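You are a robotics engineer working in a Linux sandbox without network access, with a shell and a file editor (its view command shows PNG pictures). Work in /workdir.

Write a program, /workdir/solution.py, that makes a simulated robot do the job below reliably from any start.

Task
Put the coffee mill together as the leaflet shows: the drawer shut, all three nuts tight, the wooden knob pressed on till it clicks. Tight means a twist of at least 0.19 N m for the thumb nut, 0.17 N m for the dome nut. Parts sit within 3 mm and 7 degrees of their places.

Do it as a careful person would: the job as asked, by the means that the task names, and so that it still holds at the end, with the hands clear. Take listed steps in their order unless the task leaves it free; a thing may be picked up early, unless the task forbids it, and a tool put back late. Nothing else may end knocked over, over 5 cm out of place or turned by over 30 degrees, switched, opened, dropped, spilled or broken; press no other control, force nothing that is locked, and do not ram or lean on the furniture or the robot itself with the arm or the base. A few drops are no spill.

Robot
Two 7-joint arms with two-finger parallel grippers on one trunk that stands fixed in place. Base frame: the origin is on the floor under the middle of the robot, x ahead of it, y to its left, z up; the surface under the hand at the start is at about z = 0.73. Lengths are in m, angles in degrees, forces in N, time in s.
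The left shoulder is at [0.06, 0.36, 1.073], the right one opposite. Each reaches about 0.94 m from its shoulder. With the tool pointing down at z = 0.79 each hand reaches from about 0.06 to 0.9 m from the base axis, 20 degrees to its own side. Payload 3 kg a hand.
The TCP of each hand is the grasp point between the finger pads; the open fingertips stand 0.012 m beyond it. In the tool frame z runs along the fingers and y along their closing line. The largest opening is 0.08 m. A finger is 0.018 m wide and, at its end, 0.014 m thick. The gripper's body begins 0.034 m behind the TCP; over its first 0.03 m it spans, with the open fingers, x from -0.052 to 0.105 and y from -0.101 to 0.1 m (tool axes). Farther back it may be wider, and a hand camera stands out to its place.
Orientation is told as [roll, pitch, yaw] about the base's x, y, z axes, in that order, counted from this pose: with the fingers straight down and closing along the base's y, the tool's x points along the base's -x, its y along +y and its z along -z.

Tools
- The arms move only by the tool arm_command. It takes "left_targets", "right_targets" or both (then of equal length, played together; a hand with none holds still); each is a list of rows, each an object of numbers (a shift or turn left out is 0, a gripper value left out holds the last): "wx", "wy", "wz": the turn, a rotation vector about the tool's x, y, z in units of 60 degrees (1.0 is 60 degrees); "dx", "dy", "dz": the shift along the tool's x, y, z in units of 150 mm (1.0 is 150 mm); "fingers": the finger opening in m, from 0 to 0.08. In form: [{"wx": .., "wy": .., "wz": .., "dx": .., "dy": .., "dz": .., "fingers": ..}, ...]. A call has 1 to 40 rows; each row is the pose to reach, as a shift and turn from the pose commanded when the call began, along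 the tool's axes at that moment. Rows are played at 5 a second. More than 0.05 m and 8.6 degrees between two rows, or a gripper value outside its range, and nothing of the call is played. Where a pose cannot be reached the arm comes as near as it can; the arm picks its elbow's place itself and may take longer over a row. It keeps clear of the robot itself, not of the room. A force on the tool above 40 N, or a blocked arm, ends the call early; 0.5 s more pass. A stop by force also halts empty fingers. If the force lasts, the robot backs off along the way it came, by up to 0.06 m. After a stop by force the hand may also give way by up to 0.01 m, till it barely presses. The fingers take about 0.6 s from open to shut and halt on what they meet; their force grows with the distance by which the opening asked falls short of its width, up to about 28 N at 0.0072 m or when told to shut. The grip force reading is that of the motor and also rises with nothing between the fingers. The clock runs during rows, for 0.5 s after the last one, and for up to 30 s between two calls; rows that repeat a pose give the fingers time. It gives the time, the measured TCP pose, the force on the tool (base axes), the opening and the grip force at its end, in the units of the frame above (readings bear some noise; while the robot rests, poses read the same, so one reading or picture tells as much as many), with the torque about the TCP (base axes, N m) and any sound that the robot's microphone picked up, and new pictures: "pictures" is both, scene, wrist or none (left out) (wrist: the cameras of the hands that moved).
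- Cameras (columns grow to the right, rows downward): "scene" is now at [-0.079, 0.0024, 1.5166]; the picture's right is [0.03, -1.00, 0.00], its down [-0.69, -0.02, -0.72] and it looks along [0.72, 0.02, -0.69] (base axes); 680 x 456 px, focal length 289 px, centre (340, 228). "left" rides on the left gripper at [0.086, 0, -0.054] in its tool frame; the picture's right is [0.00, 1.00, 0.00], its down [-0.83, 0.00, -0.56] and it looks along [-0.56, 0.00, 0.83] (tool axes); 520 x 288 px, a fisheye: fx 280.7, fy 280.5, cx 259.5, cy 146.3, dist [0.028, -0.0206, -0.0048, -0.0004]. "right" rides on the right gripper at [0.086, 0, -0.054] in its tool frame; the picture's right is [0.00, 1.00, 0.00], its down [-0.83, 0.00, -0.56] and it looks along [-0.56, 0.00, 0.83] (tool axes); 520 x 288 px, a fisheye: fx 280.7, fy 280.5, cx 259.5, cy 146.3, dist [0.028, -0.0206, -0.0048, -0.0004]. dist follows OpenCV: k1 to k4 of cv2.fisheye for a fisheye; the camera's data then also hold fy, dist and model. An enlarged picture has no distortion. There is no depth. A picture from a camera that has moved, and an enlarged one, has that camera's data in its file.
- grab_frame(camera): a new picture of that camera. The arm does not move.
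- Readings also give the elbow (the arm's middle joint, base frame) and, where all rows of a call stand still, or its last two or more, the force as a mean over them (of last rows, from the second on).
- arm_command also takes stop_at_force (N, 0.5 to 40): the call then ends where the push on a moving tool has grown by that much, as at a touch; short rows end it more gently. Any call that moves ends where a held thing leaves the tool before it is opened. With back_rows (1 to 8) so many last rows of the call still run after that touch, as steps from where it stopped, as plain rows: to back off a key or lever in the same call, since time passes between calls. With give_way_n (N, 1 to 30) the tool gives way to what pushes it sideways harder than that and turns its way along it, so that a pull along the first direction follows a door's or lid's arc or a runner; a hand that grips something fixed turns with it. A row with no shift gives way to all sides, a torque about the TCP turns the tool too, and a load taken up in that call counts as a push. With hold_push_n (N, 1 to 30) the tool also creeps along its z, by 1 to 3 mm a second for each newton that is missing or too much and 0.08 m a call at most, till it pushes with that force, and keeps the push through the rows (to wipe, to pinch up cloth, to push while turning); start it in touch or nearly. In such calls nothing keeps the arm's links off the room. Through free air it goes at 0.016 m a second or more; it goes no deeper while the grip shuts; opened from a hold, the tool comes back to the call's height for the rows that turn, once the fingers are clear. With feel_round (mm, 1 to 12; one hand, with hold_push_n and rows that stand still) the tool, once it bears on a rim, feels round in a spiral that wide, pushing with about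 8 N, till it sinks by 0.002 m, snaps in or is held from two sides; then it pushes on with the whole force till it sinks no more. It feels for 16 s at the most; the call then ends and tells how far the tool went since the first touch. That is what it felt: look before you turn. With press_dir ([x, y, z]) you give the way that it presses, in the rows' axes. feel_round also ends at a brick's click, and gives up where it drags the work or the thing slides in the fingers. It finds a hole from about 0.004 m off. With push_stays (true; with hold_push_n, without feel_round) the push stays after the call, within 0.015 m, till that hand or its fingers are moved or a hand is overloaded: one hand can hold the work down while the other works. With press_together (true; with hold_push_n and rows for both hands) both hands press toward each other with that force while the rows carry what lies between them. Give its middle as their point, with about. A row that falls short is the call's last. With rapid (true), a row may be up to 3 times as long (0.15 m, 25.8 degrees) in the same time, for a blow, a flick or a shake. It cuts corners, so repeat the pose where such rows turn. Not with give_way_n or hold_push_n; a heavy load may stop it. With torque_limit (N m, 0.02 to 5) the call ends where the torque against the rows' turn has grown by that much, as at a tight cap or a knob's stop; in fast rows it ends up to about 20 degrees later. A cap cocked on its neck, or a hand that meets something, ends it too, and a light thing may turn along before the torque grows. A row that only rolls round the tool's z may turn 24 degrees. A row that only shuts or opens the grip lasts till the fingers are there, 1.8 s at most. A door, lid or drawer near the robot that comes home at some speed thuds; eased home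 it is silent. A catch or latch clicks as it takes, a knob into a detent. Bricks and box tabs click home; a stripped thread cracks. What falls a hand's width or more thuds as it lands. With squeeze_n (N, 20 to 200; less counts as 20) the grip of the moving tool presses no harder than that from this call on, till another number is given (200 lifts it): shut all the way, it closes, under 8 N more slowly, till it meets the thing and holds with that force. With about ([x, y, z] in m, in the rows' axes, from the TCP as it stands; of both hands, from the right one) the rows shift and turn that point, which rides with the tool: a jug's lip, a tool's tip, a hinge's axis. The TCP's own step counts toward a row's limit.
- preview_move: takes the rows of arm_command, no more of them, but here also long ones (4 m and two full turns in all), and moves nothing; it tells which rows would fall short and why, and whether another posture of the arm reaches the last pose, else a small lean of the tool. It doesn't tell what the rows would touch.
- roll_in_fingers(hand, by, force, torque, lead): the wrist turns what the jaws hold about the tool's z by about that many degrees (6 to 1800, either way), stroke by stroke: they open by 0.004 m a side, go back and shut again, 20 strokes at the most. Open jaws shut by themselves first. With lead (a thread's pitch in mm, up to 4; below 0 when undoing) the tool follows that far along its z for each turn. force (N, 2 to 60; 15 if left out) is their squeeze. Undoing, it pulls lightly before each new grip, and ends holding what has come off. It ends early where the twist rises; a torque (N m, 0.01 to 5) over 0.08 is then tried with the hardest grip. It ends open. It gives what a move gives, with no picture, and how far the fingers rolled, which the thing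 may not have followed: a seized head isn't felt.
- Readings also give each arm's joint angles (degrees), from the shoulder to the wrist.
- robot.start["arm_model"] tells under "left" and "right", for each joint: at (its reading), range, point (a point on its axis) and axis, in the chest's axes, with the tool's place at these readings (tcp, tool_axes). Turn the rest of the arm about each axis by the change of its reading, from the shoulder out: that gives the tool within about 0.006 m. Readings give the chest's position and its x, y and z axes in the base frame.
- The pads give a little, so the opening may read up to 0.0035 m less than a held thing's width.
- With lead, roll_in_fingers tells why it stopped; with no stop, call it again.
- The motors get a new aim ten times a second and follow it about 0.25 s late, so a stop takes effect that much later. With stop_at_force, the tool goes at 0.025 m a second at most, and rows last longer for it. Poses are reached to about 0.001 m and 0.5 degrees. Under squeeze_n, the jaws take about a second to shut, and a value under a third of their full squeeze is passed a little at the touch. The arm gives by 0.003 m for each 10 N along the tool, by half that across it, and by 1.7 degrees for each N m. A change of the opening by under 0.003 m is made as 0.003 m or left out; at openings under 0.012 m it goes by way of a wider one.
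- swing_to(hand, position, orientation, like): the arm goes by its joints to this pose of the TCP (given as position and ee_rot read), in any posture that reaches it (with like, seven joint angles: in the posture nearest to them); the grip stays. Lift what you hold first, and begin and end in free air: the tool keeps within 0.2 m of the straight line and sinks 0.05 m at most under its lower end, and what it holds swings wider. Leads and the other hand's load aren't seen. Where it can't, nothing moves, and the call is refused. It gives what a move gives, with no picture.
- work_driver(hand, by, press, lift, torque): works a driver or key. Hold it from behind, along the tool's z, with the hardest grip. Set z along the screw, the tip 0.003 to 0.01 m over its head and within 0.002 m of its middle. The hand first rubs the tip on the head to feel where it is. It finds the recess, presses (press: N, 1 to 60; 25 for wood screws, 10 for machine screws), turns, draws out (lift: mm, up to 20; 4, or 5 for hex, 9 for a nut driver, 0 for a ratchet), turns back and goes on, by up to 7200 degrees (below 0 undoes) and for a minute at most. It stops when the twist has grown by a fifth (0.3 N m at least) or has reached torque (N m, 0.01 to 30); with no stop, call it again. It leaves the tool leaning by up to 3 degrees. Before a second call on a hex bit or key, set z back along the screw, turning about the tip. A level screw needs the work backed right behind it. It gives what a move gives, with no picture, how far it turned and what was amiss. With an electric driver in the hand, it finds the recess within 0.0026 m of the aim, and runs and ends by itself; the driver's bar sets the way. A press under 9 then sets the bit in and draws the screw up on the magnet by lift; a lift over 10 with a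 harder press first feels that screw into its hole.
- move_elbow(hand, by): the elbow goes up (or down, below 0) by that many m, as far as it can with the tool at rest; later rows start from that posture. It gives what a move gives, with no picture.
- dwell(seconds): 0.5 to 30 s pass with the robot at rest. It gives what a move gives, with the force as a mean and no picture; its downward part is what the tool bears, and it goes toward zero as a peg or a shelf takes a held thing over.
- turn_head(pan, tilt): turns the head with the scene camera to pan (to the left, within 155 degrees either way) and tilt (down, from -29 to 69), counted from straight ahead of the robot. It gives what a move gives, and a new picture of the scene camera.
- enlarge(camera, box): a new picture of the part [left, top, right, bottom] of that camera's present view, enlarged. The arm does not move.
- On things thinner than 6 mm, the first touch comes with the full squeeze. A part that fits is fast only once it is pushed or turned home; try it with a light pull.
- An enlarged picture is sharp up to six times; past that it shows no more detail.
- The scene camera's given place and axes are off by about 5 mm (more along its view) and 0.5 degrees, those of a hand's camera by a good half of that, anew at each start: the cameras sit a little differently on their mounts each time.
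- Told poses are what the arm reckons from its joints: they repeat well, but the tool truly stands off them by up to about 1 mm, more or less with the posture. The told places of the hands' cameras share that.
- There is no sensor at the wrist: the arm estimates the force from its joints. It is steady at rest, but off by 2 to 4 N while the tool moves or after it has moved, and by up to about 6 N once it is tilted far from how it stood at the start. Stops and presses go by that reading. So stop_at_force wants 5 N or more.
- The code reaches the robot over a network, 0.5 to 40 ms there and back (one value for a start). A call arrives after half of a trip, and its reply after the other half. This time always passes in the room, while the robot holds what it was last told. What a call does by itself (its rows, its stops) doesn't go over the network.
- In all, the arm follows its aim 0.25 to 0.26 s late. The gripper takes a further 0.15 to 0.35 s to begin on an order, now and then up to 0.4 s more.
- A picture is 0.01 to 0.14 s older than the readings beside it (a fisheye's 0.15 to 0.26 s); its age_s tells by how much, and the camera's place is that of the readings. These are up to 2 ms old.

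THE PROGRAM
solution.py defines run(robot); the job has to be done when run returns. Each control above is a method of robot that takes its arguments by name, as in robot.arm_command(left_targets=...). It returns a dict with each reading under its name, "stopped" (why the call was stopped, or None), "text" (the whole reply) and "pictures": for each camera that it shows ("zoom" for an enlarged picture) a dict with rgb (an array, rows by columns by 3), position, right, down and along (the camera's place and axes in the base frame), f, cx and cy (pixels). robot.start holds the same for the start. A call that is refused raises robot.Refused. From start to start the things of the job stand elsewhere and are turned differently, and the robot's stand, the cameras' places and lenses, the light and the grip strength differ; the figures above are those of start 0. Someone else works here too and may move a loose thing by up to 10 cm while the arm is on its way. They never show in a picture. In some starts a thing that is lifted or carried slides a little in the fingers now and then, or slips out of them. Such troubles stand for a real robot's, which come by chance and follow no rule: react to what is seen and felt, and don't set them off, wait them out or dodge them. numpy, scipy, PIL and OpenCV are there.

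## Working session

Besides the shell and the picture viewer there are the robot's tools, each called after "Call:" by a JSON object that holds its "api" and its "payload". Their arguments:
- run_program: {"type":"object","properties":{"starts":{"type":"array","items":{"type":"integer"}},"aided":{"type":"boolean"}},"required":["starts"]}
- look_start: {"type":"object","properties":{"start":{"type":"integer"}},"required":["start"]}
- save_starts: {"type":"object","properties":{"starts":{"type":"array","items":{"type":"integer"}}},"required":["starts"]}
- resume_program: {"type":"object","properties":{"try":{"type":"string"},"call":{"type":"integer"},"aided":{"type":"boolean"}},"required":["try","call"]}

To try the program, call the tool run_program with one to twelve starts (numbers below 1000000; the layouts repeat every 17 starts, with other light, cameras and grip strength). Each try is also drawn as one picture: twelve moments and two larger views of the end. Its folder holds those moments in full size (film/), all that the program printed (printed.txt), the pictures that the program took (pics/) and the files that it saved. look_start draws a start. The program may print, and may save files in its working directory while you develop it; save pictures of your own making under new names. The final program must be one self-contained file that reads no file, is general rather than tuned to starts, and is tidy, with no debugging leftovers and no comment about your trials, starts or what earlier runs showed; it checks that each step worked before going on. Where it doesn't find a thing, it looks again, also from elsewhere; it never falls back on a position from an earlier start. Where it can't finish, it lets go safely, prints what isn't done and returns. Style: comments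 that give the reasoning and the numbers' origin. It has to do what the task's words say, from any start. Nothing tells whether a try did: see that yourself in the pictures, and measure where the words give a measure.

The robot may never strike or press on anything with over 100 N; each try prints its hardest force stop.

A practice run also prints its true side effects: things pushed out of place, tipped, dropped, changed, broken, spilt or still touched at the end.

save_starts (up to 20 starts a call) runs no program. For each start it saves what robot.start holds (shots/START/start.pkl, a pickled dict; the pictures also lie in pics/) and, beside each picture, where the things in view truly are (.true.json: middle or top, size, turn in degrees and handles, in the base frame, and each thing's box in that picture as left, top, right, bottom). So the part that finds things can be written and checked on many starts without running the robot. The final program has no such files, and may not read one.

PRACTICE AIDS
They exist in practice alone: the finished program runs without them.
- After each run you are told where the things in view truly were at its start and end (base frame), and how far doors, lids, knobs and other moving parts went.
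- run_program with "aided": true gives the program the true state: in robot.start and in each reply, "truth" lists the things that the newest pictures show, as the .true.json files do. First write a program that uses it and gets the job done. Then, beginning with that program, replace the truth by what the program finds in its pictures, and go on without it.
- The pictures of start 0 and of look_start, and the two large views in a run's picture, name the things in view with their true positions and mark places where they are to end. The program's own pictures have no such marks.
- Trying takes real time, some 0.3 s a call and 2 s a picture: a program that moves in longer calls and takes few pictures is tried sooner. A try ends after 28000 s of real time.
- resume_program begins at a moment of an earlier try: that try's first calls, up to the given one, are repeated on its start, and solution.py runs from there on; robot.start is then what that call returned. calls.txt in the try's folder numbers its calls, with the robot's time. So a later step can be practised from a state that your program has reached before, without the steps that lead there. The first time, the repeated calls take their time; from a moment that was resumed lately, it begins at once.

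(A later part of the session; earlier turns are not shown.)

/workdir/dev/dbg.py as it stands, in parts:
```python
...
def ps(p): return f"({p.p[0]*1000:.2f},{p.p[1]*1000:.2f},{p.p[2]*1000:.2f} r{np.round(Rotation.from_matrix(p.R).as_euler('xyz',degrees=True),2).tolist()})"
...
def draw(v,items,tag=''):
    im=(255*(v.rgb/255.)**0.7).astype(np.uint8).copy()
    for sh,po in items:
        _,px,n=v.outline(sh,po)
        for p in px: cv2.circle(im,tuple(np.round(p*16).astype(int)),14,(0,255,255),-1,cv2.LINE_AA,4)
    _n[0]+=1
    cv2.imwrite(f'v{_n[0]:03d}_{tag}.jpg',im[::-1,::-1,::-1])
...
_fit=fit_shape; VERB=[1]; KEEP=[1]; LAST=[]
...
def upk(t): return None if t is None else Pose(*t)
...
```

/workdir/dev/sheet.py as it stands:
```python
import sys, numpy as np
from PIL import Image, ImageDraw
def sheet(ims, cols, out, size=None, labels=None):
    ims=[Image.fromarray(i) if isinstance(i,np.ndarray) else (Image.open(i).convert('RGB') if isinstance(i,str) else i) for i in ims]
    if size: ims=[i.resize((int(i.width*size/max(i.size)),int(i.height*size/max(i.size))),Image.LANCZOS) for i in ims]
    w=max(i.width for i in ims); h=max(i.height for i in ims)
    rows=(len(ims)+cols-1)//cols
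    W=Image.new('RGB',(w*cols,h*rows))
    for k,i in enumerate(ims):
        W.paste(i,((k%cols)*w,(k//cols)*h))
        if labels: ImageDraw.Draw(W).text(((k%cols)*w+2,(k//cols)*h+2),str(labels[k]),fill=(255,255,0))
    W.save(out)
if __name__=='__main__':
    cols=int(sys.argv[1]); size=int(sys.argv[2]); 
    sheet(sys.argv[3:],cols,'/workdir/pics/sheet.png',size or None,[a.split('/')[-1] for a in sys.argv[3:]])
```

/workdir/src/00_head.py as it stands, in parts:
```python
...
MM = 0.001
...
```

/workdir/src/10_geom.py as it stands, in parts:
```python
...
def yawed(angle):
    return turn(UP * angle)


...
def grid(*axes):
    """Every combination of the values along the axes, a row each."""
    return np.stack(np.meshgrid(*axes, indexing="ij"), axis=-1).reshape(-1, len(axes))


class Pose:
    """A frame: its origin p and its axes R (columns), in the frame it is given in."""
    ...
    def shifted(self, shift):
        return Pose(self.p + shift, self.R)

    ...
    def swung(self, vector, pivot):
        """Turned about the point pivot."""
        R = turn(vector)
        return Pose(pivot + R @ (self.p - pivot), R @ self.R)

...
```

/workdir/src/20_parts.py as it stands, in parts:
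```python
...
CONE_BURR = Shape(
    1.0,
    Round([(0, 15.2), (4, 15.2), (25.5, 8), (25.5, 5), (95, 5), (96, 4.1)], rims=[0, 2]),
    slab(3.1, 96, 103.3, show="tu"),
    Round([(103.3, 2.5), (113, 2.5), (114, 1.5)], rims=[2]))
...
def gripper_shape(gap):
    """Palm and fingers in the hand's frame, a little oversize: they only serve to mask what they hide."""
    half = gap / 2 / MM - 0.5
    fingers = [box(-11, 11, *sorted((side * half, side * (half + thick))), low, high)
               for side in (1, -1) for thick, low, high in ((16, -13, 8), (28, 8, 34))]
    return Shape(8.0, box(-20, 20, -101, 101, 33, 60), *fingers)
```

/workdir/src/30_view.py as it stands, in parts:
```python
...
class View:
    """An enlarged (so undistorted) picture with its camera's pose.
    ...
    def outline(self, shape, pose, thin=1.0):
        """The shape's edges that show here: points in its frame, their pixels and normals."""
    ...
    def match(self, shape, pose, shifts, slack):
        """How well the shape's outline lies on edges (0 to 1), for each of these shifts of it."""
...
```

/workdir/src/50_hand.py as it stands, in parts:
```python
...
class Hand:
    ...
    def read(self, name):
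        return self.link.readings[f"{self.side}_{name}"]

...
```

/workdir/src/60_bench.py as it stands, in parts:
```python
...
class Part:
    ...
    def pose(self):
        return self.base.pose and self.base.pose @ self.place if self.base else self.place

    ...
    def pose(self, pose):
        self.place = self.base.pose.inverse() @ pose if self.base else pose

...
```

```bash
cd /workdir; grep -v "stops so far" runs/027_start1/printed.txt | cut -c1-220 | tail -100; ls runs/027_start1 runs/027_start1/film
```

```text
  fit[42] case (653.13,79.93,729.75 r[0.02, -0.0, 0.2]) d[0.68, -0.77, 0.0] sup[0.82, 0.92, 0.87, 0.83, 0.94] mount (-0.21,0.70,-0.37 r[0.14, 0.04, 0.0])
== state 3 call 254 t 394.0 cpu 110
#4 fitting the ring burr
  take ring burr right t394 (590.43,-75.89,759.50 r[0.0, 0.0, 43.17])
  fit[43] ring (589.98,-78.32,730.32 r[0.0, 0.0, 0.0]) d[0.56, -0.44, 0.32] sup[0.94, 0.88]
  fit[44] ring (589.99,-78.32,730.32 r[0.0, 0.0, 0.0]) d[-0.44, -2.44, 0.32] sup[0.95, 0.88]
  fit[45] ring (589.90,-78.16,731.00 r[0.0, 0.0, 0.0]) d[-0.08, 0.16, 0.69] sup[0.94]
  taken gap 0.0526 29.7
  fit[46] case (653.16,79.84,729.74 r[0.0, 0.0, 0.12]) d[0.03, 0.92, -0.0] sup[0.7, 0.89]
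  fit[47] case (653.16,79.85,729.74 r[0.0, 0.0, 0.12]) d[0.03, -0.08, -0.01] sup[0.7, 0.9]
  load[48] ring burr (0.16,0.05,-29.58 r[0.14, -0.0, -43.2]) seen d [-0.01, 0.01, 0.31] [0.27, 0.29, -0.0] [0.87, 0.84, 0.88]  gap 0.0526
  lowered ring burr: 0.27 above, F [1.0, 0.4, 3.2]
  fit[49] ring (653.58,79.47,799.33 r[0.0, 0.0, -13.2]) d[0.42, -0.38, 0.59] sup[0.95]
   T ring burr [0.654, 0.079, 0.811] yaw -10.0 tilt 0 [0.799, 0.823]
   T mill case [0.654, 0.08, 0.78] yaw 0.0 tilt 0 [0.73, 0.831]
== state 4 call 283 t 436.0 cpu 112
#5 fitting the cone burr
  take cone burr right t436 (586.03,-160.39,818.00 r[0.0, 0.0, 20.78])
  fit[50] cone (585.93,-161.39,730.19 r[0.0, 0.0, -0.17]) d[0.9, -0.0, 0.19] sup[0.71, 0.78]
  fit[51] cone (585.93,-161.39,730.18 r[0.0, 0.0, -0.19]) d[-0.1, -1.0, 0.18] sup[0.7, 0.78]
  fit[52] cone (586.31,-161.22,730.07 r[0.0, 0.0, -0.17]) d[0.38, 0.17, -0.12] sup[0.81]
  taken gap 0.0101 29.8
  fit[53] case (653.17,80.25,729.82 r[0.0, 0.0, 0.15]) d[0.01, 0.4, 0.07] sup[0.94, 0.92]
  fit[54] case (653.16,80.25,729.82 r[0.0, 0.0, 0.15]) d[0.0, 0.4, 0.07] sup[0.94, 0.93]
a hand did not get where it was sent; trying again
  RECOVER t465 call 301
  fit[56] case (653.01,80.12,729.67 r[0.0, 0.0, 0.14]) d[-0.15, -0.12, -0.14] sup[0.87, 0.93]
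  fit[57] case (653.01,80.12,729.67 r[0.0, 0.0, 0.14]) d[-0.15, -0.13, -0.14] sup[0.87, 0.94]
a hand did not get where it was sent; trying again
  RECOVER t479 call 311
  fit[59] case (652.88,80.36,729.59 r[0.0, 0.0, 0.17]) d[-0.13, 0.24, -0.08] sup[0.94, 0.94]
  fit[60] case (652.88,80.36,729.59 r[0.0, 0.0, 0.17]) d[-0.13, 0.24, -0.08] sup[0.94, 0.94]
a hand did not get where it was sent; trying again
  RECOVER t493 call 321
  fit[62] case (652.78,80.19,729.68 r[0.0, 0.0, 0.2]) d[-0.1, -0.17, 0.08] sup[0.93, 0.95]
  fit[63] case (652.78,80.19,729.68 r[0.0, 0.0, 0.21]) d[-0.1, -0.17, 0.08] sup[0.93, 0.95]
  load[64] cone burr (0.09,0.46,-87.91 r[0.28, 0.11, -21.07]) seen d [0.01, -0.42, 0.15] [-0.28, 0.26, -0.01] [0.6, 0.62, 0.49]  gap 0.0101
  STOP r t509 (655.60,80.00,900.10 r[-0.3, -0.7, 21.1]) F[0.9, -1.5, 0.7] T[0.07, 0.28, 0.01] gap 0.0101 30.1 stopped in row 2 (right hand): the force on the tool passed its limit at 41 N (the readings are from after the
  STOP r t512 (654.60,80.30,900.40 r[-0.3, -0.8, 20.9]) F[0.7, -2.2, 1.8] T[0.14, 0.16, -0.05] gap 0.0101 29.9 stopped in row 2 (right hand): the force on the tool passed its limit at 44 N (the readings are from after th
  STOP r t514 (653.90,80.00,900.60 r[0.0, -0.5, 21.2]) F[2.7, -2.4, 2.7] T[0.18, 0.02, -0.1] gap 0.0101 29.8 stopped in row 3 (right hand): the force on the tool changed by as much as was asked; the commanded pose now li
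  lowered cone burr: 20.02 above, F [2.7, -2.4, 2.7]
  fit[65] case (652.87,80.31,729.73 r[0.0, 0.0, 0.16]) d[0.1, 0.12, 0.05] sup[0.95, 0.96]
  fit[66] case (652.87,80.31,729.73 r[0.0, 0.0, 0.16]) d[0.1, 0.13, 0.05] sup[0.95, 0.96]
  load[67] cone burr (0.09,0.46,-87.91 r[0.28, 0.11, -21.07]) seen d [-0.18, -0.19, -0.07] [-0.06, -1.07, -0.01] [0.61, 0.61, 0.45] SLID gap 0.0101
  STOP r t528 (656.80,81.60,899.80 r[-0.2, 0.6, 21.2]) F[0.8, -1.3, 3.2] T[0.06, 0.3, -0.1] gap 0.0101 30.5 stopped in row 2 (right hand): the force on the tool passed its limit at 43 N (the readings are from after the s
  STOP r t530 (656.40,81.30,900.00 r[-0.2, 0.4, 21.1]) F[3.6, -0.2, 2.4] T[0.03, 0.32, 0.04] gap 0.0101 29.7 stopped in row 2 (right hand): the force on the tool passed its limit at 42 N (the readings are from after the 
  STOP r t532 (656.60,81.30,899.90 r[-0.1, 0.4, 21.1]) F[3.6, -0.6, 1.2] T[0.04, 0.31, 0.07] gap 0.0101 29.9 stopped in row 3 (right hand): the force on the tool changed by as much as was asked; the commanded pose now li
  lowered cone burr: 19.19 above, F [3.6, -0.6, 1.2]
  fit[68] case (652.53,80.36,729.71 r[0.0, 0.0, 0.19]) d[0.66, 0.05, -0.01] sup[0.92, 0.97]
  fit[69] case (652.53,80.36,729.71 r[0.0, 0.0, 0.19]) d[-0.34, 0.05, -0.02] sup[0.92, 0.97]
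  STOP r t542 (653.80,80.50,900.10 r[-0.2, 1.4, 21.3]) F[-0.5, -1.2, 1.0] T[-0.02, -0.12, -0.16] gap 0.0101 29.8 stopped in row 5 (right hand): the force on the tool passed its limit at 101 N (the readings are from after
a hand did not get where it was sent; trying again
  RECOVER t542 call 361
  fit[71] case (652.78,80.19,729.50 r[0.0, 0.0, 0.16]) d[0.25, -0.17, -0.21] sup[0.87, 0.97]
  fit[72] case (652.78,80.19,729.50 r[0.0, 0.0, 0.16]) d[0.25, -0.17, -0.21] sup[0.87, 0.97]
  load[73] cone burr (-0.10,0.27,-87.98 r[0.61, -0.91, -21.08]) seen d [-13.17, 1.02, 2.06] [1.14, 14.2, -0.82] [0.42, 0.6, 0.56] SLID gap 0.0101
  STOP r t559 (649.40,79.60,899.70 r[-1.4, -14.0, 22.3]) F[1.6, -0.5, 4.0] T[0.04, 0.13, -0.11] gap 0.0101 30.0 stopped in row 2 (right hand): the force on the tool passed its limit at 49 N (the readings are from after t
  STOP r t562 (647.80,79.00,900.00 r[-1.2, -13.9, 22.0]) F[0.7, -0.6, 4.2] T[-0.09, 0.08, 0.09] gap 0.0101 30.0 stopped in row 2 (right hand): the force on the tool passed its limit at 49 N (the readings are from after t
  STOP r t563 (648.00,79.00,899.90 r[-1.2, -13.8, 22.0]) F[1.1, -0.9, 4.3] T[-0.1, 0.06, 0.09] gap 0.0101 29.9 stopped in row 3 (right hand): the force on the tool changed by as much as was asked; the commanded pose now 
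  lowered cone burr: 20.79 above, F [1.1, -0.9, 4.3]
  fit[74] case (652.43,80.30,729.54 r[0.0, 0.0, 0.16]) d[0.66, 0.11, 0.03] sup[0.9, 0.91]
  fit[75] case (652.44,80.30,729.54 r[0.0, 0.0, 0.16]) d[-0.34, 0.11, 0.03] sup[0.9, 0.91]
  load[76] cone burr (-13.27,1.29,-85.92 r[-3.6, 12.71, -22.34]) seen d [-10.82, 0.46, 5.18] [0.35, 5.92, -0.5] [0.47, 0.69, 0.7] SLID gap 0.0096
  STOP r t582 (649.10,79.70,881.40 r[-2.0, -19.0, 22.8]) F[-1.0, 0.8, -0.6] T[-0.1, 0.09, -0.01] gap 0.0096 30.1 stopped in row 3 (right hand): the force on the tool changed by as much as was asked; the commanded pose no
  lowered cone burr: 4.67 above, F [-1.0, 0.8, -0.6]
  fit[77] case (652.15,80.43,729.55 r[0.0, 0.0, 0.14]) d[-0.28, -0.86, 0.01] sup[0.88, 0.86]
  fit[78] case (652.15,80.43,729.55 r[0.0, 0.0, 0.14]) d[-0.28, 0.13, 0.01] sup[0.87, 0.86]
  load[79] cone burr (-24.09,1.74,-80.74 r[-5.65, 18.29, -23.39]) seen d [-0.04, 0.4, -0.02] [0.26, -0.08, -0.37] [0.48, 0.36, 0.38]  gap 0.0096
, CONE_SEAT, 8)),
                                                       ~~~~~~~~~~~~~^^^^^^^^^^^^^^^^^^^^^^^^^^^^^^^
  File "solution.py", line 1386, in fit_burr
    seat = self.put(hand, locate, entry)
  File "solution.py", line 1288, in put
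    if self.lower(hand, seat, entry * MM, point) < SEATED:
       ~~~~~~~~~~^^^^^^^^^^^^^^^^^^^^^^^^^^^^^^^
  File "solution.py", line 1634, in lower
    r=_lower(self,hand,seat,*a,**k); print(f'  lowered {hand.part.name}: {r*1000:.2f} above, F',hand.read('contact_force')); return r
  File "solution.py", line 1247, in lower
    self.check_load(hand)
    ~~~~~~~~~~~~~~~^^^^^^
  File "solution.py", line 1604, in check_load
    try: return _inh(self,h)
                ~~~~^^^^^^^^
  File "solution.py", line 1173, in check_load
    raise Trouble(f"the {part.name} hangs askew in the fingers")
<run_path>.Trouble: the cone burr hangs askew in the fingers

   T copper hopper [0.811, 0.218, 0.753] yaw 21.0 tilt 0 [0.73, 0.777]
   T brass bush [0.701, -0.209, 0.736] yaw 16.0 tilt 0 [0.73, 0.743]
   T setting ring [0.701, -0.263, 0.734] yaw 0.0 tilt 0 [0.73, 0.738]
   T wooden knob [0.878, -0.272, 0.75] yaw -39.0 tilt 0 [0.73, 0.77]
   T mill case [0.653, 0.08, 0.78] yaw 0.0 tilt 0 [0.73, 0.831]
   T ring burr [0.652, 0.08, 0.811] yaw -10.0 tilt 0 [0.799, 0.823]
   T steel collar [0.743, -0.332, 0.735] yaw 6.0 tilt 0 [0.73, 0.74]
   T cone burr [0.648, 0.08, 0.893] yaw -22.0 tilt 14 [0.833, 0.953]
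   T dome nut [0.912, -0.351, 0.741] yaw -36.0 tilt 0 [0.73, 0.753]
   T thumb nut [0.62, 0.338, 0.741] yaw -12.0 tilt 0 [0.73, 0.752]
   T thumb nut [0.636, 0.284, 0.741] yaw 31.0 tilt 0 [0.73, 0.752]
   T mill drawer [0.632, 0.08, 0.763] yaw 0.0 tilt 0 [0.74, 0.786]
   T crank [0.777, -0.215, 0.743] yaw 25.0 tilt 0 [0.73, 0.756]
runs/027_start1:
calls.txt
film
film.png
pics
printed.txt
solution.py
state_0.pkl
state_1.pkl
state_2.pkl
state_3.pkl
state_4.pkl
v001_plan.jpg
v002_plan.jpg
v003_plan.jpg
v004_plan.jpg
v005_drawer.jpg
v006_recover.jpg
v007_plan.jpg
v008_plan.jpg
v009_plan.jpg
v010_plan.jpg
v011_plan.jpg
v012_plan.jpg
v013_plan.jpg
v014_plan.jpg
v015_drawer.jpg
v016_ring.jpg
v017_recover.jpg
v018_plan.jpg
v019_plan.jpg
v020_plan.jpg
v021_plan.jpg
v022_plan.jpg
v023_plan.jpg
v024_plan.jpg
v025_plan.jpg
v026_ring.jpg
v027_drawer.jpg
v028_drawer.jpg
v029_drawer.jpg
v030_case.jpg
v031_case.jpg
v032_case.jpg
v033_held.jpg
v034_case.jpg
v035_case.jpg
v036_held.jpg
v037_case.jpg
v038_case.jpg
v039_case.jpg
v040_drawer.jpg
v041_case.jpg
v042_case.jpg
v043_ring.jpg
v044_ring.jpg
v045_ring.jpg
v046_case.jpg
v047_case.jpg
v048_held.jpg
v049_ring.jpg
v050_cone.jpg
v051_cone.jpg
v052_cone.jpg
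v053_case.jpg
v054_case.jpg
v055_recover.jpg
v056_case.jpg
v057_case.jpg
v058_recover.jpg
v059_case.jpg
v060_case.jpg
v061_recover.jpg
v062_case.jpg
v063_case.jpg
v064_held.jpg
v065_case.jpg
v066_case.jpg
v067_held.jpg
v068_case.jpg
v069_case.jpg
v070_recover.jpg
v071_case.jpg
v072_case.jpg
v073_held.jpg
v074_case.jpg
v075_case.jpg
v076_held.jpg
v077_case.jpg
v078_case.jpg
v079_held.jpg
v080_fail.jpg

runs/027_start1/film:
00_0s.png
01_53s.png
02_72s.png
03_105s.png
04_139s.png
05_177s.png
06_210s.png
07_271s.png
08_341s.png
09_424s.png
10_501s.png
11_594s.png
```

```bash
cd /workdir; grep -v "stops so far" runs/027_start1/printed.txt | cut -c1-200 | head -75; sed -n 288,305p runs/027_start1/calls.txt | cut -c1-260; python3 dev/sheet.py 3 420 runs/027_start1/v0{55,54,64,70,73,80}*.jpg
```

```text
#0 finding the parts
  survey t14 []
  elbow left [0.32, 0.36, 1.28] -> [0.31, 0.34, 1.28] 1.0s
  elbow left [0.26, 0.39, 1.33] -> [0.26, 0.37, 1.33] 1.0s
  fit[5] drawer (600.69,167.21,730.00 r[0.0, -0.01, -4.77]) d[1.03, 4.3, 0.0] sup[0.24, 0.15, 0.19, 0.2, 0.16] mount (0.83,-2.01,2.58 r[0.01, 0.09, 0.05])
the drawer was not where it should be; trying again
  RECOVER t72 call 34
   T mill drawer [0.637, 0.104, 0.753] yaw -6.0 tilt 0 [0.73, 0.776]
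  survey t95 []
  survey t122 ['drawer 4']
  elbow left [0.32, 0.34, 1.27] -> [0.3, 0.28, 1.28] 1.3s
  elbow left [0.26, 0.34, 1.33] -> [0.25, 0.3, 1.34] 1.2s
  fit[15] drawer (592.99,107.54,730.00 r[0.02, -0.01, -5.59]) d[-1.4, -2.35, 0.0] sup[0.91, 0.89, 0.83, 0.86, 0.95] mount (0.86,-2.97,-1.24 r[-0.12, 0.07, 0.07])
  elbow right [0.27, -0.31, 1.32] -> [0.26, -0.28, 1.32] 1.2s
  elbow right [0.29, -0.34, 1.31] -> [0.26, -0.28, 1.32] 1.4s
  fit[16] ring (589.76,-77.79,730.00 r[0.02, 0.02, 0.0]) d[-0.11, -1.5, 0.0] sup[0.98, 0.92, 0.51, 0.91, 0.73] mount (-0.62,1.95,-1.20 r[0.28, -0.04, 0.17])
the ring burr was not where it should be; trying again
  RECOVER t182 call 112
   T ring burr [0.591, -0.078, 0.742] yaw 3.0 tilt 0 [0.73, 0.754]
  survey t204 []
  survey t226 ['dome nut 4']
  elbow right [0.28, -0.32, 1.32] -> [0.26, -0.29, 1.32] 1.1s
  elbow right [0.24, -0.32, 1.35] -> [0.22, -0.3, 1.35] 1.2s
  fit[26] ring (589.81,-77.64,730.00 r[-0.0, -0.02, 0.0]) d[0.14, -1.38, 0.0] sup[0.98, 0.87, 0.95, 0.94, 0.8] mount (-0.11,1.03,-1.42 r[0.02, -0.21, 0.22])
== state 0 call 175 t 258.6 cpu 95
#1 setting up the case
  take drawer left t259 (627.08,157.06,766.00 r[0.0, -15.0, -5.61])
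  fit[27] drawer (593.51,107.51,730.03 r[0.0, 0.0, -5.61]) d[0.37, -0.69, 0.03] sup[0.88]
  fit[28] drawer (593.53,107.51,730.03 r[0.0, 0.0, -5.61]) d[-0.62, -0.69, 0.03] sup[0.88]
  fit[29] drawer (593.20,107.13,729.96 r[0.0, 0.0, -5.61]) d[-0.32, -0.37, -0.07] sup[0.85]
  taken gap 0.0046 29.6
  take case right t284 (756.95,-74.04,819.00 r[0.0, 0.0, -22.47])
  fit[30] case (772.80,-34.58,729.92 r[0.0, 0.0, -22.56]) d[-0.17, 0.34, -0.08] sup[0.88]
  fit[31] case (772.83,-34.53,729.92 r[0.0, 0.0, -22.53]) d[-1.13, -1.62, -0.08] sup[0.87]
  fit[32] case (773.05,-34.90,729.70 r[0.0, 0.0, -22.56]) d[0.25, -0.32, -0.23] sup[0.89]
  taken gap 0.0485 30.0
  load[33] case (0.02,44.34,-89.26 r[-0.1, 0.1, -0.06]) seen d [-0.32, 0.63, 0.09] [-0.17, 0.1, 0.16] [0.82, 0.82, 0.84] SLID gap 0.0485
  lowered case: -0.11 above, F [-0.4, -0.5, -0.7]
   T mill case [0.651, 0.079, 0.78] yaw 0.0 tilt 0 [0.73, 0.831]
== state 1 call 201 t 309.2 cpu 104
#2 shutting the drawer in the case
  fit[34] case (651.28,78.89,729.97 r[0.0, 0.0, 0.63]) d[0.83, -0.2, -0.03] sup[0.72, 0.78]
  fit[35] case (651.28,78.90,729.97 r[0.0, 0.0, 0.64]) d[0.83, -1.19, -0.03] sup[0.72, 0.78]
  load[36] drawer (-35.89,-51.90,-27.61 r[0.02, 14.8, 0.1]) seen d [-0.24, 0.26, -0.31] [0.25, -0.04, 0.06] [0.82, 0.75, 0.79]  gap 0.0046
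  fit[37] case (648.34,81.00,729.11 r[0.0, 0.0, -0.42]) d[-2.94, 2.12, -0.86] sup[0.97]
  fit[38] case (653.35,78.96,729.75 r[0.0, 0.0, 0.63]) d[2.07, 0.07, -0.22] sup[0.72]
  fit[39] case (653.36,78.96,729.75 r[0.0, 0.0, 0.63]) d[2.08, 0.07, -0.22] sup[0.72]
  fit[40] drawer (589.32,78.34,739.58 r[0.0, 0.0, 0.33]) d[0.96, 0.1, -0.17] sup[0.88]
   T mill drawer [0.633, 0.079, 0.763] yaw 0.0 tilt 0 [0.74, 0.786]
   T mill case [0.654, 0.08, 0.78] yaw 0.0 tilt 0 [0.73, 0.831]
== state 2 call 227 t 344.7 cpu 107
#3 checking the cameras
  elbow left [0.27, 0.36, 1.33] -> [0.26, 0.34, 1.33] 1.0s
  fit[41] case (653.46,78.69,729.75 r[0.03, -0.02, 0.44]) d[0.1, 0.73, 0.0] sup[0.88, 0.91, 0.89, 0.93, 0.96] mount (0.08,0.33,-1.07 r[-0.12, -0.02, -0.08])
  elbow right [0.33, -0.24, 1.21] -> [0.3, -0.2, 1.22] 1.4s
  fit[42] case (653.13,79.93,729.75 r[0.02, -0.0, 0.2]) d[0.68, -0.77, 0.0] sup[0.82, 0.92, 0.87, 0.83, 0.94] mount (-0.21,0.70,-0.37 r[0.14, 0.04, 0.0])
== state 3 call 254 t 394.0 cpu 110
#4 fitting the ring burr
  take ring burr right t394 (590.43,-75.89,759.50 r[0.0, 0.0, 43.17])
  fit[43] ring (589.98,-78.32,730.32 r[0.0, 0.0, 0.0]) d[0.56, -0.44, 0.32] sup[0.94, 0.88]
  fit[44] ring (589.99,-78.32,730.32 r[0.0, 0.0, 0.0]) d[-0.44, -2.44, 0.32] sup[0.95, 0.88]
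  fit[45] ring (589.90,-78.16,731.00 r[0.0, 0.0, 0.0]) d[-0.08, 0.16, 0.69] sup[0.94]
  taken gap 0.0526 29.7
  fit[46] case (653.16,79.84,729.74 r[0.0, 0.0, 0.12]) d[0.03, 0.92, -0.0] sup[0.7, 0.89]
  fit[47] case (653.16,79.85,729.74 r[0.0, 0.0, 0.12]) d[0.03, -0.08, -0.01] sup[0.7, 0.9]
  load[48] ring burr (0.16,0.05,-29.58 r[0.14, -0.0, -43.2]) seen d [-0.01, 0.01, 0.31] [0.27, 0.29, -0.0] [0.87, 0.84, 0.88]  gap 0.0526
  lowered ring burr: 0.27 above, F [1.0, 0.4, 3.2]
  fit[49] ring (653.58,79.47,799.33 r[0.0, 0.0, -13.2]) d[0.42, -0.38, 0.59] sup[0.95]
   T ring burr [0.654, 0.079, 0.811] yaw -10.0 tilt 0 [0.799, 0.823]
   T mill case [0.654, 0.08, 0.78] yaw 0.0 tilt 0 [0.73, 0.831]
== state 4 call 283 t 436.0 cpu 112
#5 fitting the cone burr
  take cone burr right t436 (586.03,-160.39,818.00 r[0.0, 0.0, 20.78])
  fit[50] cone (585.93,-161.39,730.19 r[0.0, 0.0, -0.17]) d[0.9, -0.0, 0.19] sup[0.71, 0.78]
  fit[51] cone (585.93,-161.39,730.18 r[0.0, 0.0, -0.19]) d[-0.1, -1.0, 0.18] sup[0.7, 0.78]
288 445.0 s enlarge
289 447.1 s arm_command
290 447.1 s enlarge
291 449.8 s arm_command
292 450.6 s arm_command
293 451.6 s arm_command
294 453.6 s arm_command
295 454.6 s arm_command
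296 455.8 s arm_command
297 459.9 s arm_command
298 459.9 s enlarge
299 462.4 s arm_command
300 462.4 s enlarge
301 465.0 s arm_command
302 465.0 s enlarge
303 466.2 s arm_command
304 467.5 s arm_command
305 468.8 s arm_command
```

View /workdir/pics/sheet.png

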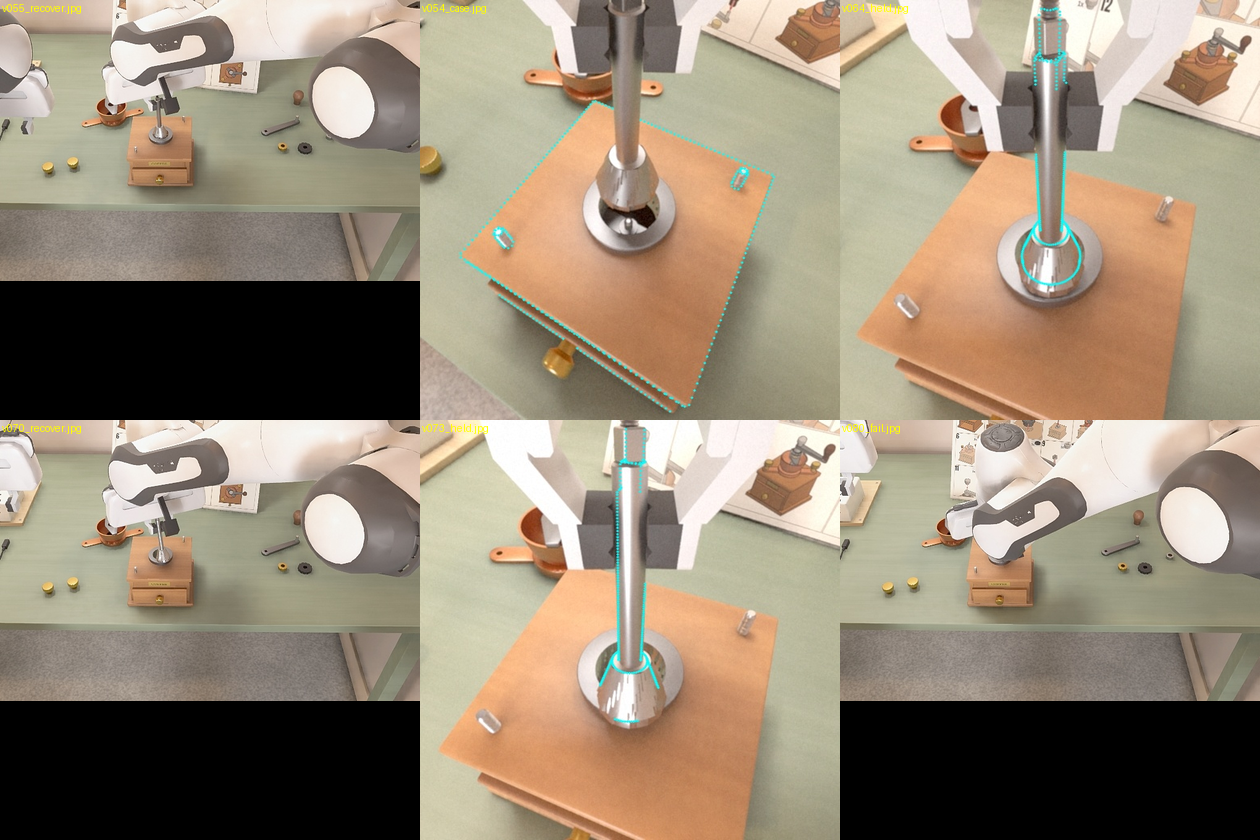

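```bash
cd /workdir; python3 dev/sheet.py 3 520 runs/027_start1/v0{52,54,57,60,63,64}*.jpg; ls runs/027_start1/pics | wc -l; grep -n "t46[0-9]\|t45[0-9]" runs/027_start1/printed.txt | cut -c1-250 | head
```

```text
328
81:  RECOVER t465 call 301
```

View /workdir/pics/sheet.png

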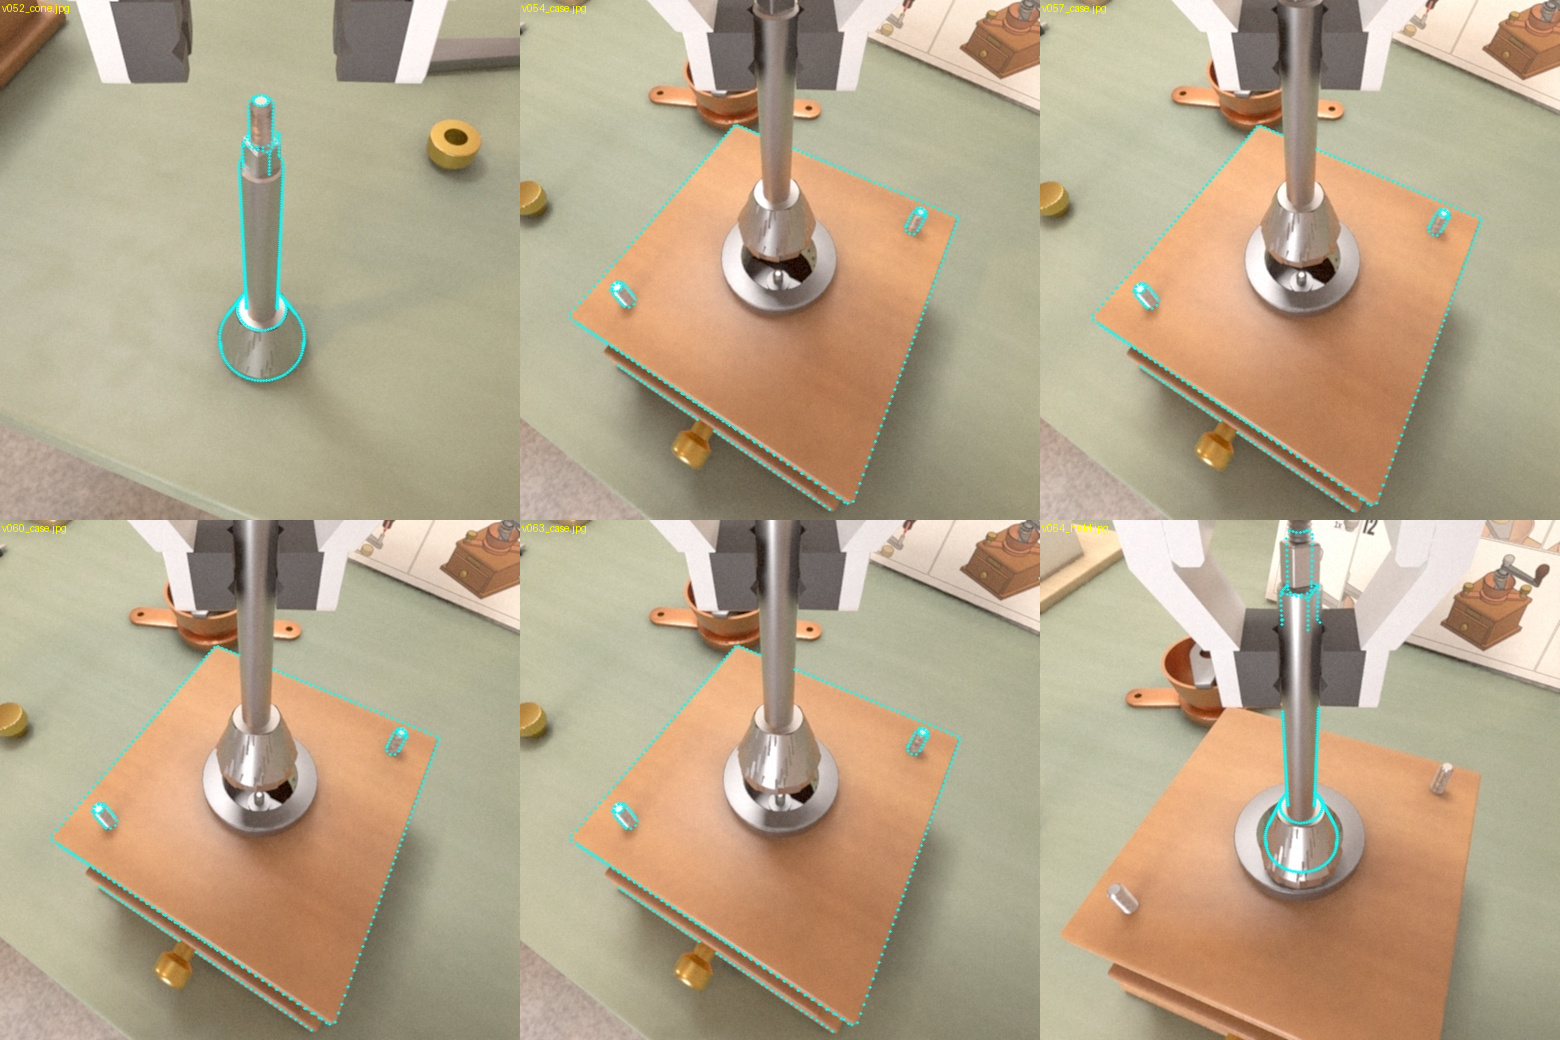

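```bash
cd /workdir; cat dev/off.py; ls runs/027_start1/pics | tail -50 | tr '\n' ' '; cat runs/027_start1/pics/$(ls runs/027_start1/pics | grep json | tail -30 | head -1)
```

```text
# offline: the modules and helpers with a fake robot
import sys,glob,pickle,types
exec(''.join(open(f).read() for f in sorted(glob.glob('/workdir/src/[0-9]*.py')))+open('/workdir/dev/dbg.py').read())
import json
def fake(start):
    r=types.SimpleNamespace(); r.start=pickle.load(open(f'/workdir/shots/{start}/start.pkl','rb'))
    T={}
    for f in glob.glob(f'/workdir/shots/{start}/pics/*.true.json')+glob.glob(f'/workdir/shots/{start}/*.true.json'):
        d=json.load(open(f)); d=d if isinstance(d,list) else d.get('things',d)
        for t in d: T[(t['name'],tuple(t['centre']))]=t
    r.start['truth']=list(T.values()); return r
344_zoom.json 344_zoom.png 346_zoom.json 346_zoom.png 348_zoom.json 348_zoom.png 354_zoom.json 354_zoom.png 356_zoom.json 356_zoom.png 358_zoom.json 358_zoom.png 365_zoom.json 365_zoom.png 367_zoom.json 367_zoom.png 369_zoom.json 369_zoom.png 380_zoom.json 380_zoom.png 382_zoom.json 382_zoom.png 384_zoom.json 384_zoom.png 396_zoom.json 396_zoom.png 398_zoom.json 398_zoom.png 400_zoom.json 400_zoom.png 406_zoom.json 406_zoom.png 408_zoom.json 408_zoom.png 411_zoom.json 411_zoom.png 422_zoom.json 422_zoom.png 424_zoom.json 424_zoom.png 426_zoom.json 426_zoom.png 438_zoom.json 438_zoom.png 440_zoom.json 440_zoom.png 442_zoom.json 442_zoom.png 443_zoom.json 443_zoom.png {"position": [0.5063, -0.191, 0.9283], "right": [-0.3556, 0.9347, -0.0027], "down": [0.7716, 0.2951, 0.5635], "along": [0.5275, 0.1983, -0.8261], "f": 590.9, "cx": 254.6, "cy": 303.5, "age_s": 0.203}
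```

```bash
cd /workdir; ls runs/027_start1/pics | grep png | tr '\n' ' ' | cut -c1-3000; sed -n 283,330p runs/027_start1/calls.txt | tr '\n' ';'
```

```text
000_left.png 000_right.png 000_scene.png 002_zoom.png 003_zoom.png 004_zoom.png 005_zoom.png 008_zoom.png 009_zoom.png 010_zoom.png 011_zoom.png 013_zoom.png 014_zoom.png 015_zoom.png 016_zoom.png 019_zoom.png 020_zoom.png 021_zoom.png 022_zoom.png 027_zoom.png 029_zoom.png 032_zoom.png 035_zoom.png 041_zoom.png 042_zoom.png 050_zoom.png 051_zoom.png 052_zoom.png 053_zoom.png 056_zoom.png 057_zoom.png 058_zoom.png 059_zoom.png 063_zoom.png 064_zoom.png 065_zoom.png 066_zoom.png 068_zoom.png 069_zoom.png 070_zoom.png 071_zoom.png 075_zoom.png 076_zoom.png 077_zoom.png 078_zoom.png 081_zoom.png 082_zoom.png 083_zoom.png 084_zoom.png 087_zoom.png 088_zoom.png 089_zoom.png 090_zoom.png 093_zoom.png 094_zoom.png 095_zoom.png 096_zoom.png 100_zoom.png 103_zoom.png 105_zoom.png 109_zoom.png 113_zoom.png 118_zoom.png 122_zoom.png 124_zoom.png 128_zoom.png 131_zoom.png 132_zoom.png 140_zoom.png 141_zoom.png 142_zoom.png 143_zoom.png 146_zoom.png 147_zoom.png 148_zoom.png 149_zoom.png 152_zoom.png 153_zoom.png 154_zoom.png 155_zoom.png 157_zoom.png 158_zoom.png 159_zoom.png 160_zoom.png 164_zoom.png 165_zoom.png 166_zoom.png 167_zoom.png 169_zoom.png 170_zoom.png 171_zoom.png 172_zoom.png 176_zoom.png 177_zoom.png 178_zoom.png 179_zoom.png 181_zoom.png 182_zoom.png 183_zoom.png 184_zoom.png 188_zoom.png 190_zoom.png 192_zoom.png 195_zoom.png 200_zoom.png 205_zoom.png 207_zoom.png 215_zoom.png 217_zoom.png 223_zoom.png 234_zoom.png 236_zoom.png 239_zoom.png 246_zoom.png 256_zoom.png 257_zoom.png 260_zoom.png 262_zoom.png 264_zoom.png 267_zoom.png 271_zoom.png 275_zoom.png 278_zoom.png 280_zoom.png 283_zoom.png 286_zoom.png 289_zoom.png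 292_zoom.png 294_zoom.png 302_zoom.png 304_zoom.png 307_zoom.png 317_zoom.png 320_zoom.png 322_zoom.png 325_zoom.png 333_zoom.png 335_zoom.png 337_zoom.png 344_zoom.png 346_zoom.png 348_zoom.png 354_zoom.png 356_zoom.png 358_zoom.png 365_zoom.png 367_zoom.png 369_zoom.png 380_zoom.png 382_zoom.png 384_zoom.png 396_zoom.png 398_zoom.png 400_zoom.png 406_zoom.png 408_zoom.png 411_zoom.png 422_zoom.png 424_zoom.png 426_zoom.png 438_zoom.png 440_zoom.png 442_zoom.png 443_zoom.png 
283 436.0 s enlarge;284 436.9 s arm_command;285 442.0 s arm_command;286 442.0 s enlarge;287 444.9 s arm_command;288 445.0 s enlarge;289 447.1 s arm_command;290 447.1 s enlarge;291 449.8 s arm_command;292 450.6 s arm_command;293 451.6 s arm_command;294 453.6 s arm_command;295 454.6 s arm_command;296 455.8 s arm_command;297 459.9 s arm_command;298 459.9 s enlarge;299 462.4 s arm_command;300 462.4 s enlarge;301 465.0 s arm_command;302 465.0 s enlarge;303 466.2 s arm_command;304 467.5 s arm_command;305 468.8 s arm_command;306 469.5 s arm_command;307 473.6 s arm_command;308 473.6 s enlarge;309 476.2 s arm_command;310 476.2 s enlarge;311 478.7 s arm_command;312 478.7 s enlarge;313 479.9 s arm_command;314 481.2 s arm_command;315 482.5 s arm_command;316 483.2 s arm_command;317 487.4 s arm_command;318 487.4 s enlarge;319 489.9 s arm_command;320 489.9 s enlarge;321 492.6 s arm_command;322 492.6 s enlarge;323 493.8 s arm_command;324 495.1 s arm_command;325 496.4 s arm_command;326 497.1 s arm_command;327 501.2 s arm_command;328 501.3 s enlarge;329 503.8 s arm_command;330 503.8 s enlarge;
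```

```bash
cd /workdir; cat > dev/c1.py <<'E'
exec(open('/workdir/dev/off.py').read())
import os; os.chdir('/workdir/pics')
st=pickle.load(open('/workdir/runs/027_start1/state_4.pkl','rb'))
eye=upk(st['hands'][1][0]); VERB[0]=0
def load(n):
    j=json.load(open(f'/workdir/runs/027_start1/pics/{n}_zoom.json')); j['rgb']=cv2.imread(f'/workdir/runs/027_start1/pics/{n}_zoom.png')[...,::-1].copy(); return j
ims=[]
for n in (333,335,344,346,354,356,365,367,369):
    v=View(load(n),eye,[(gripper_shape(0.0101),Pose())])
    held=Pose([0,0.0004,-0.0879],yawed(-21))
    res=[]
    for pitch in np.arange(-18,19,1.5):
        sw=held.swung([0,pitch,0],np.zeros(3)); sh=grid(np.arange(-10,11),[0],np.arange(-20,21))*MM
        sc=v.match(CONE_BURR,sw,sh,0.5*MM); f=_fit([v],CONE_BURR,sw.shifted(sh[sc.argmax()]),(1,1,1,1,2,2),1.5)
        res.append((f.support[0],sc.max(),pitch,f))
    res.sort(key=lambda r:-r[0])
    print(n,[(round(r[0],2),round(float(r[1]),2),ps(r[3].pose@Pose([0,0,0.088]))) for r in res[:2]])
    draw(v,[(CONE_BURR,res[0][3].pose)],'c')
E
OMP_NUM_THREADS=1 python3 dev/c1.py; python3 dev/sheet.py 3 450 pics/v00[1-9]_c.jpg
```

```text
333 [(0.91, 0.95, '(-1.57,0.23,2.94 r[-0.04, -0.27, -20.99])'), (0.73, 0.98, '(-3.43,0.22,0.23 r[1.15, -3.35, -21.04])')]
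335 [(0.84, 1.0, '(-4.04,0.29,1.37 r[1.07, -3.03, -21.06])'), (0.78, 0.96, '(7.97,0.13,4.22 r[-2.61, 6.76, -21.15])')]
344 [(0.91, 0.91, '(-0.38,0.19,3.92 r[-0.81, 2.43, -21.04])'), (0.87, 0.92, '(-4.17,0.27,6.74 r[-0.21, 0.81, -21.01])')]
346 [(0.82, 1.0, '(-3.90,0.31,1.15 r[0.87, -2.2, -21.02])'), (0.81, 0.99, '(-5.94,0.38,1.92 r[1.33, -3.37, -21.05])')]
354 [(0.88, 0.92, '(-1.78,0.29,8.22 r[-1.84, 4.44, -21.04])'), (0.83, 0.94, '(3.01,-0.02,4.47 r[-2.36, 6.76, -21.24])')]
356 [(0.8, 0.99, '(-5.28,0.35,1.87 r[0.71, -2.12, -21.03])'), (0.77, 0.92, '(9.83,0.18,6.24 r[-4.82, 12.27, -21.49])')]
365 [(0.79, 0.94, '(0.75,-0.12,6.19 r[-2.11, 6.29, -21.24])'), (0.75, 0.9, '(-4.83,0.08,2.97 r[0.5, -1.16, -21.01])')]
367 [(0.83, 0.98, '(-4.84,0.27,4.25 r[-0.07, -0.17, -21.0])'), (0.83, 0.97, '(-3.52,0.25,4.47 r[-0.54, 1.1, -21.0])')]
369 [(0.72, 0.91, '(2.80,-0.05,7.23 r[-3.32, 9.02, -21.45])'), (0.7, 0.91, '(6.13,0.04,5.60 r[-4.19, 10.98, -21.53])')]
```

View /workdir/pics/sheet.png

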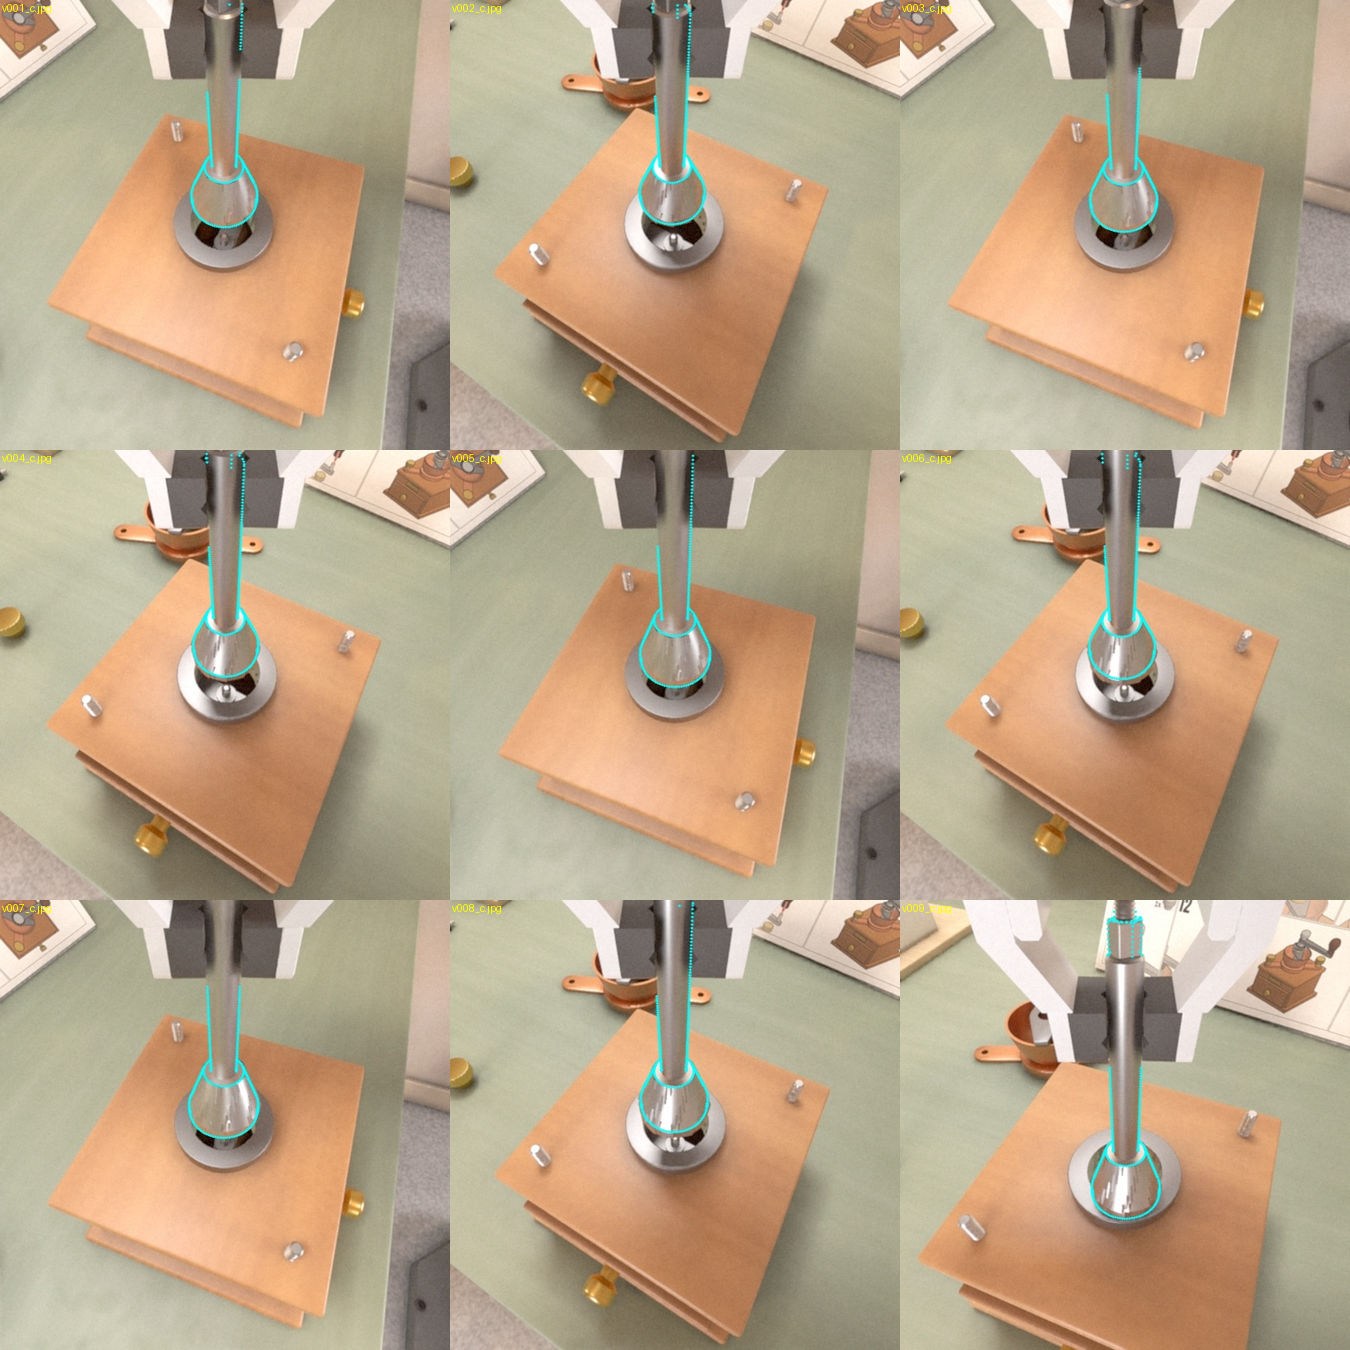

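```bash
cd /workdir; cat > dev/c2.py <<'E'
exec(open('/workdir/dev/off.py').read())
import os; os.chdir('/workdir/pics')
st=pickle.load(open('/workdir/runs/027_start1/state_4.pkl','rb'))
eye=upk(st['hands'][1][0]); told=upk(st['hands'][1][5]); VERB[0]=0
def load(n):
    j=json.load(open(f'/workdir/runs/027_start1/pics/{n}_zoom.json')); j['rgb']=cv2.imread(f'/workdir/runs/027_start1/pics/{n}_zoom.png')[...,::-1].copy(); return j
ims=[]
for n in (333,335,344,346,354,356,369):
    j=load(n); f=900
    M=np.array([[f/j['f'],0,110-f/j['f']*j['cx']],[0,f/j['f'],450-f/j['f']*j['cy']]])
    im=cv2.warpAffine(j['rgb'],M,(220,900),flags=cv2.INTER_CUBIC)
    v=View(dict(rgb=im,f=f,cx=110,cy=450),eye,[])
    _,px,_=v.outline(CONE_BURR,Pose([0,0.0004,-0.0879],yawed(-21)))
    for p in px[::2]: cv2.circle(im,tuple(np.round(p*16).astype(int)),10,(0,255,255),-1,cv2.LINE_AA,4)
    ims.append(im[::-1,::-1,::-1])
cv2.imwrite('c2.png',np.hstack(ims)[100:760])
E
OMP_NUM_THREADS=1 python3 dev/c2.py
```

```text
(no output)
```

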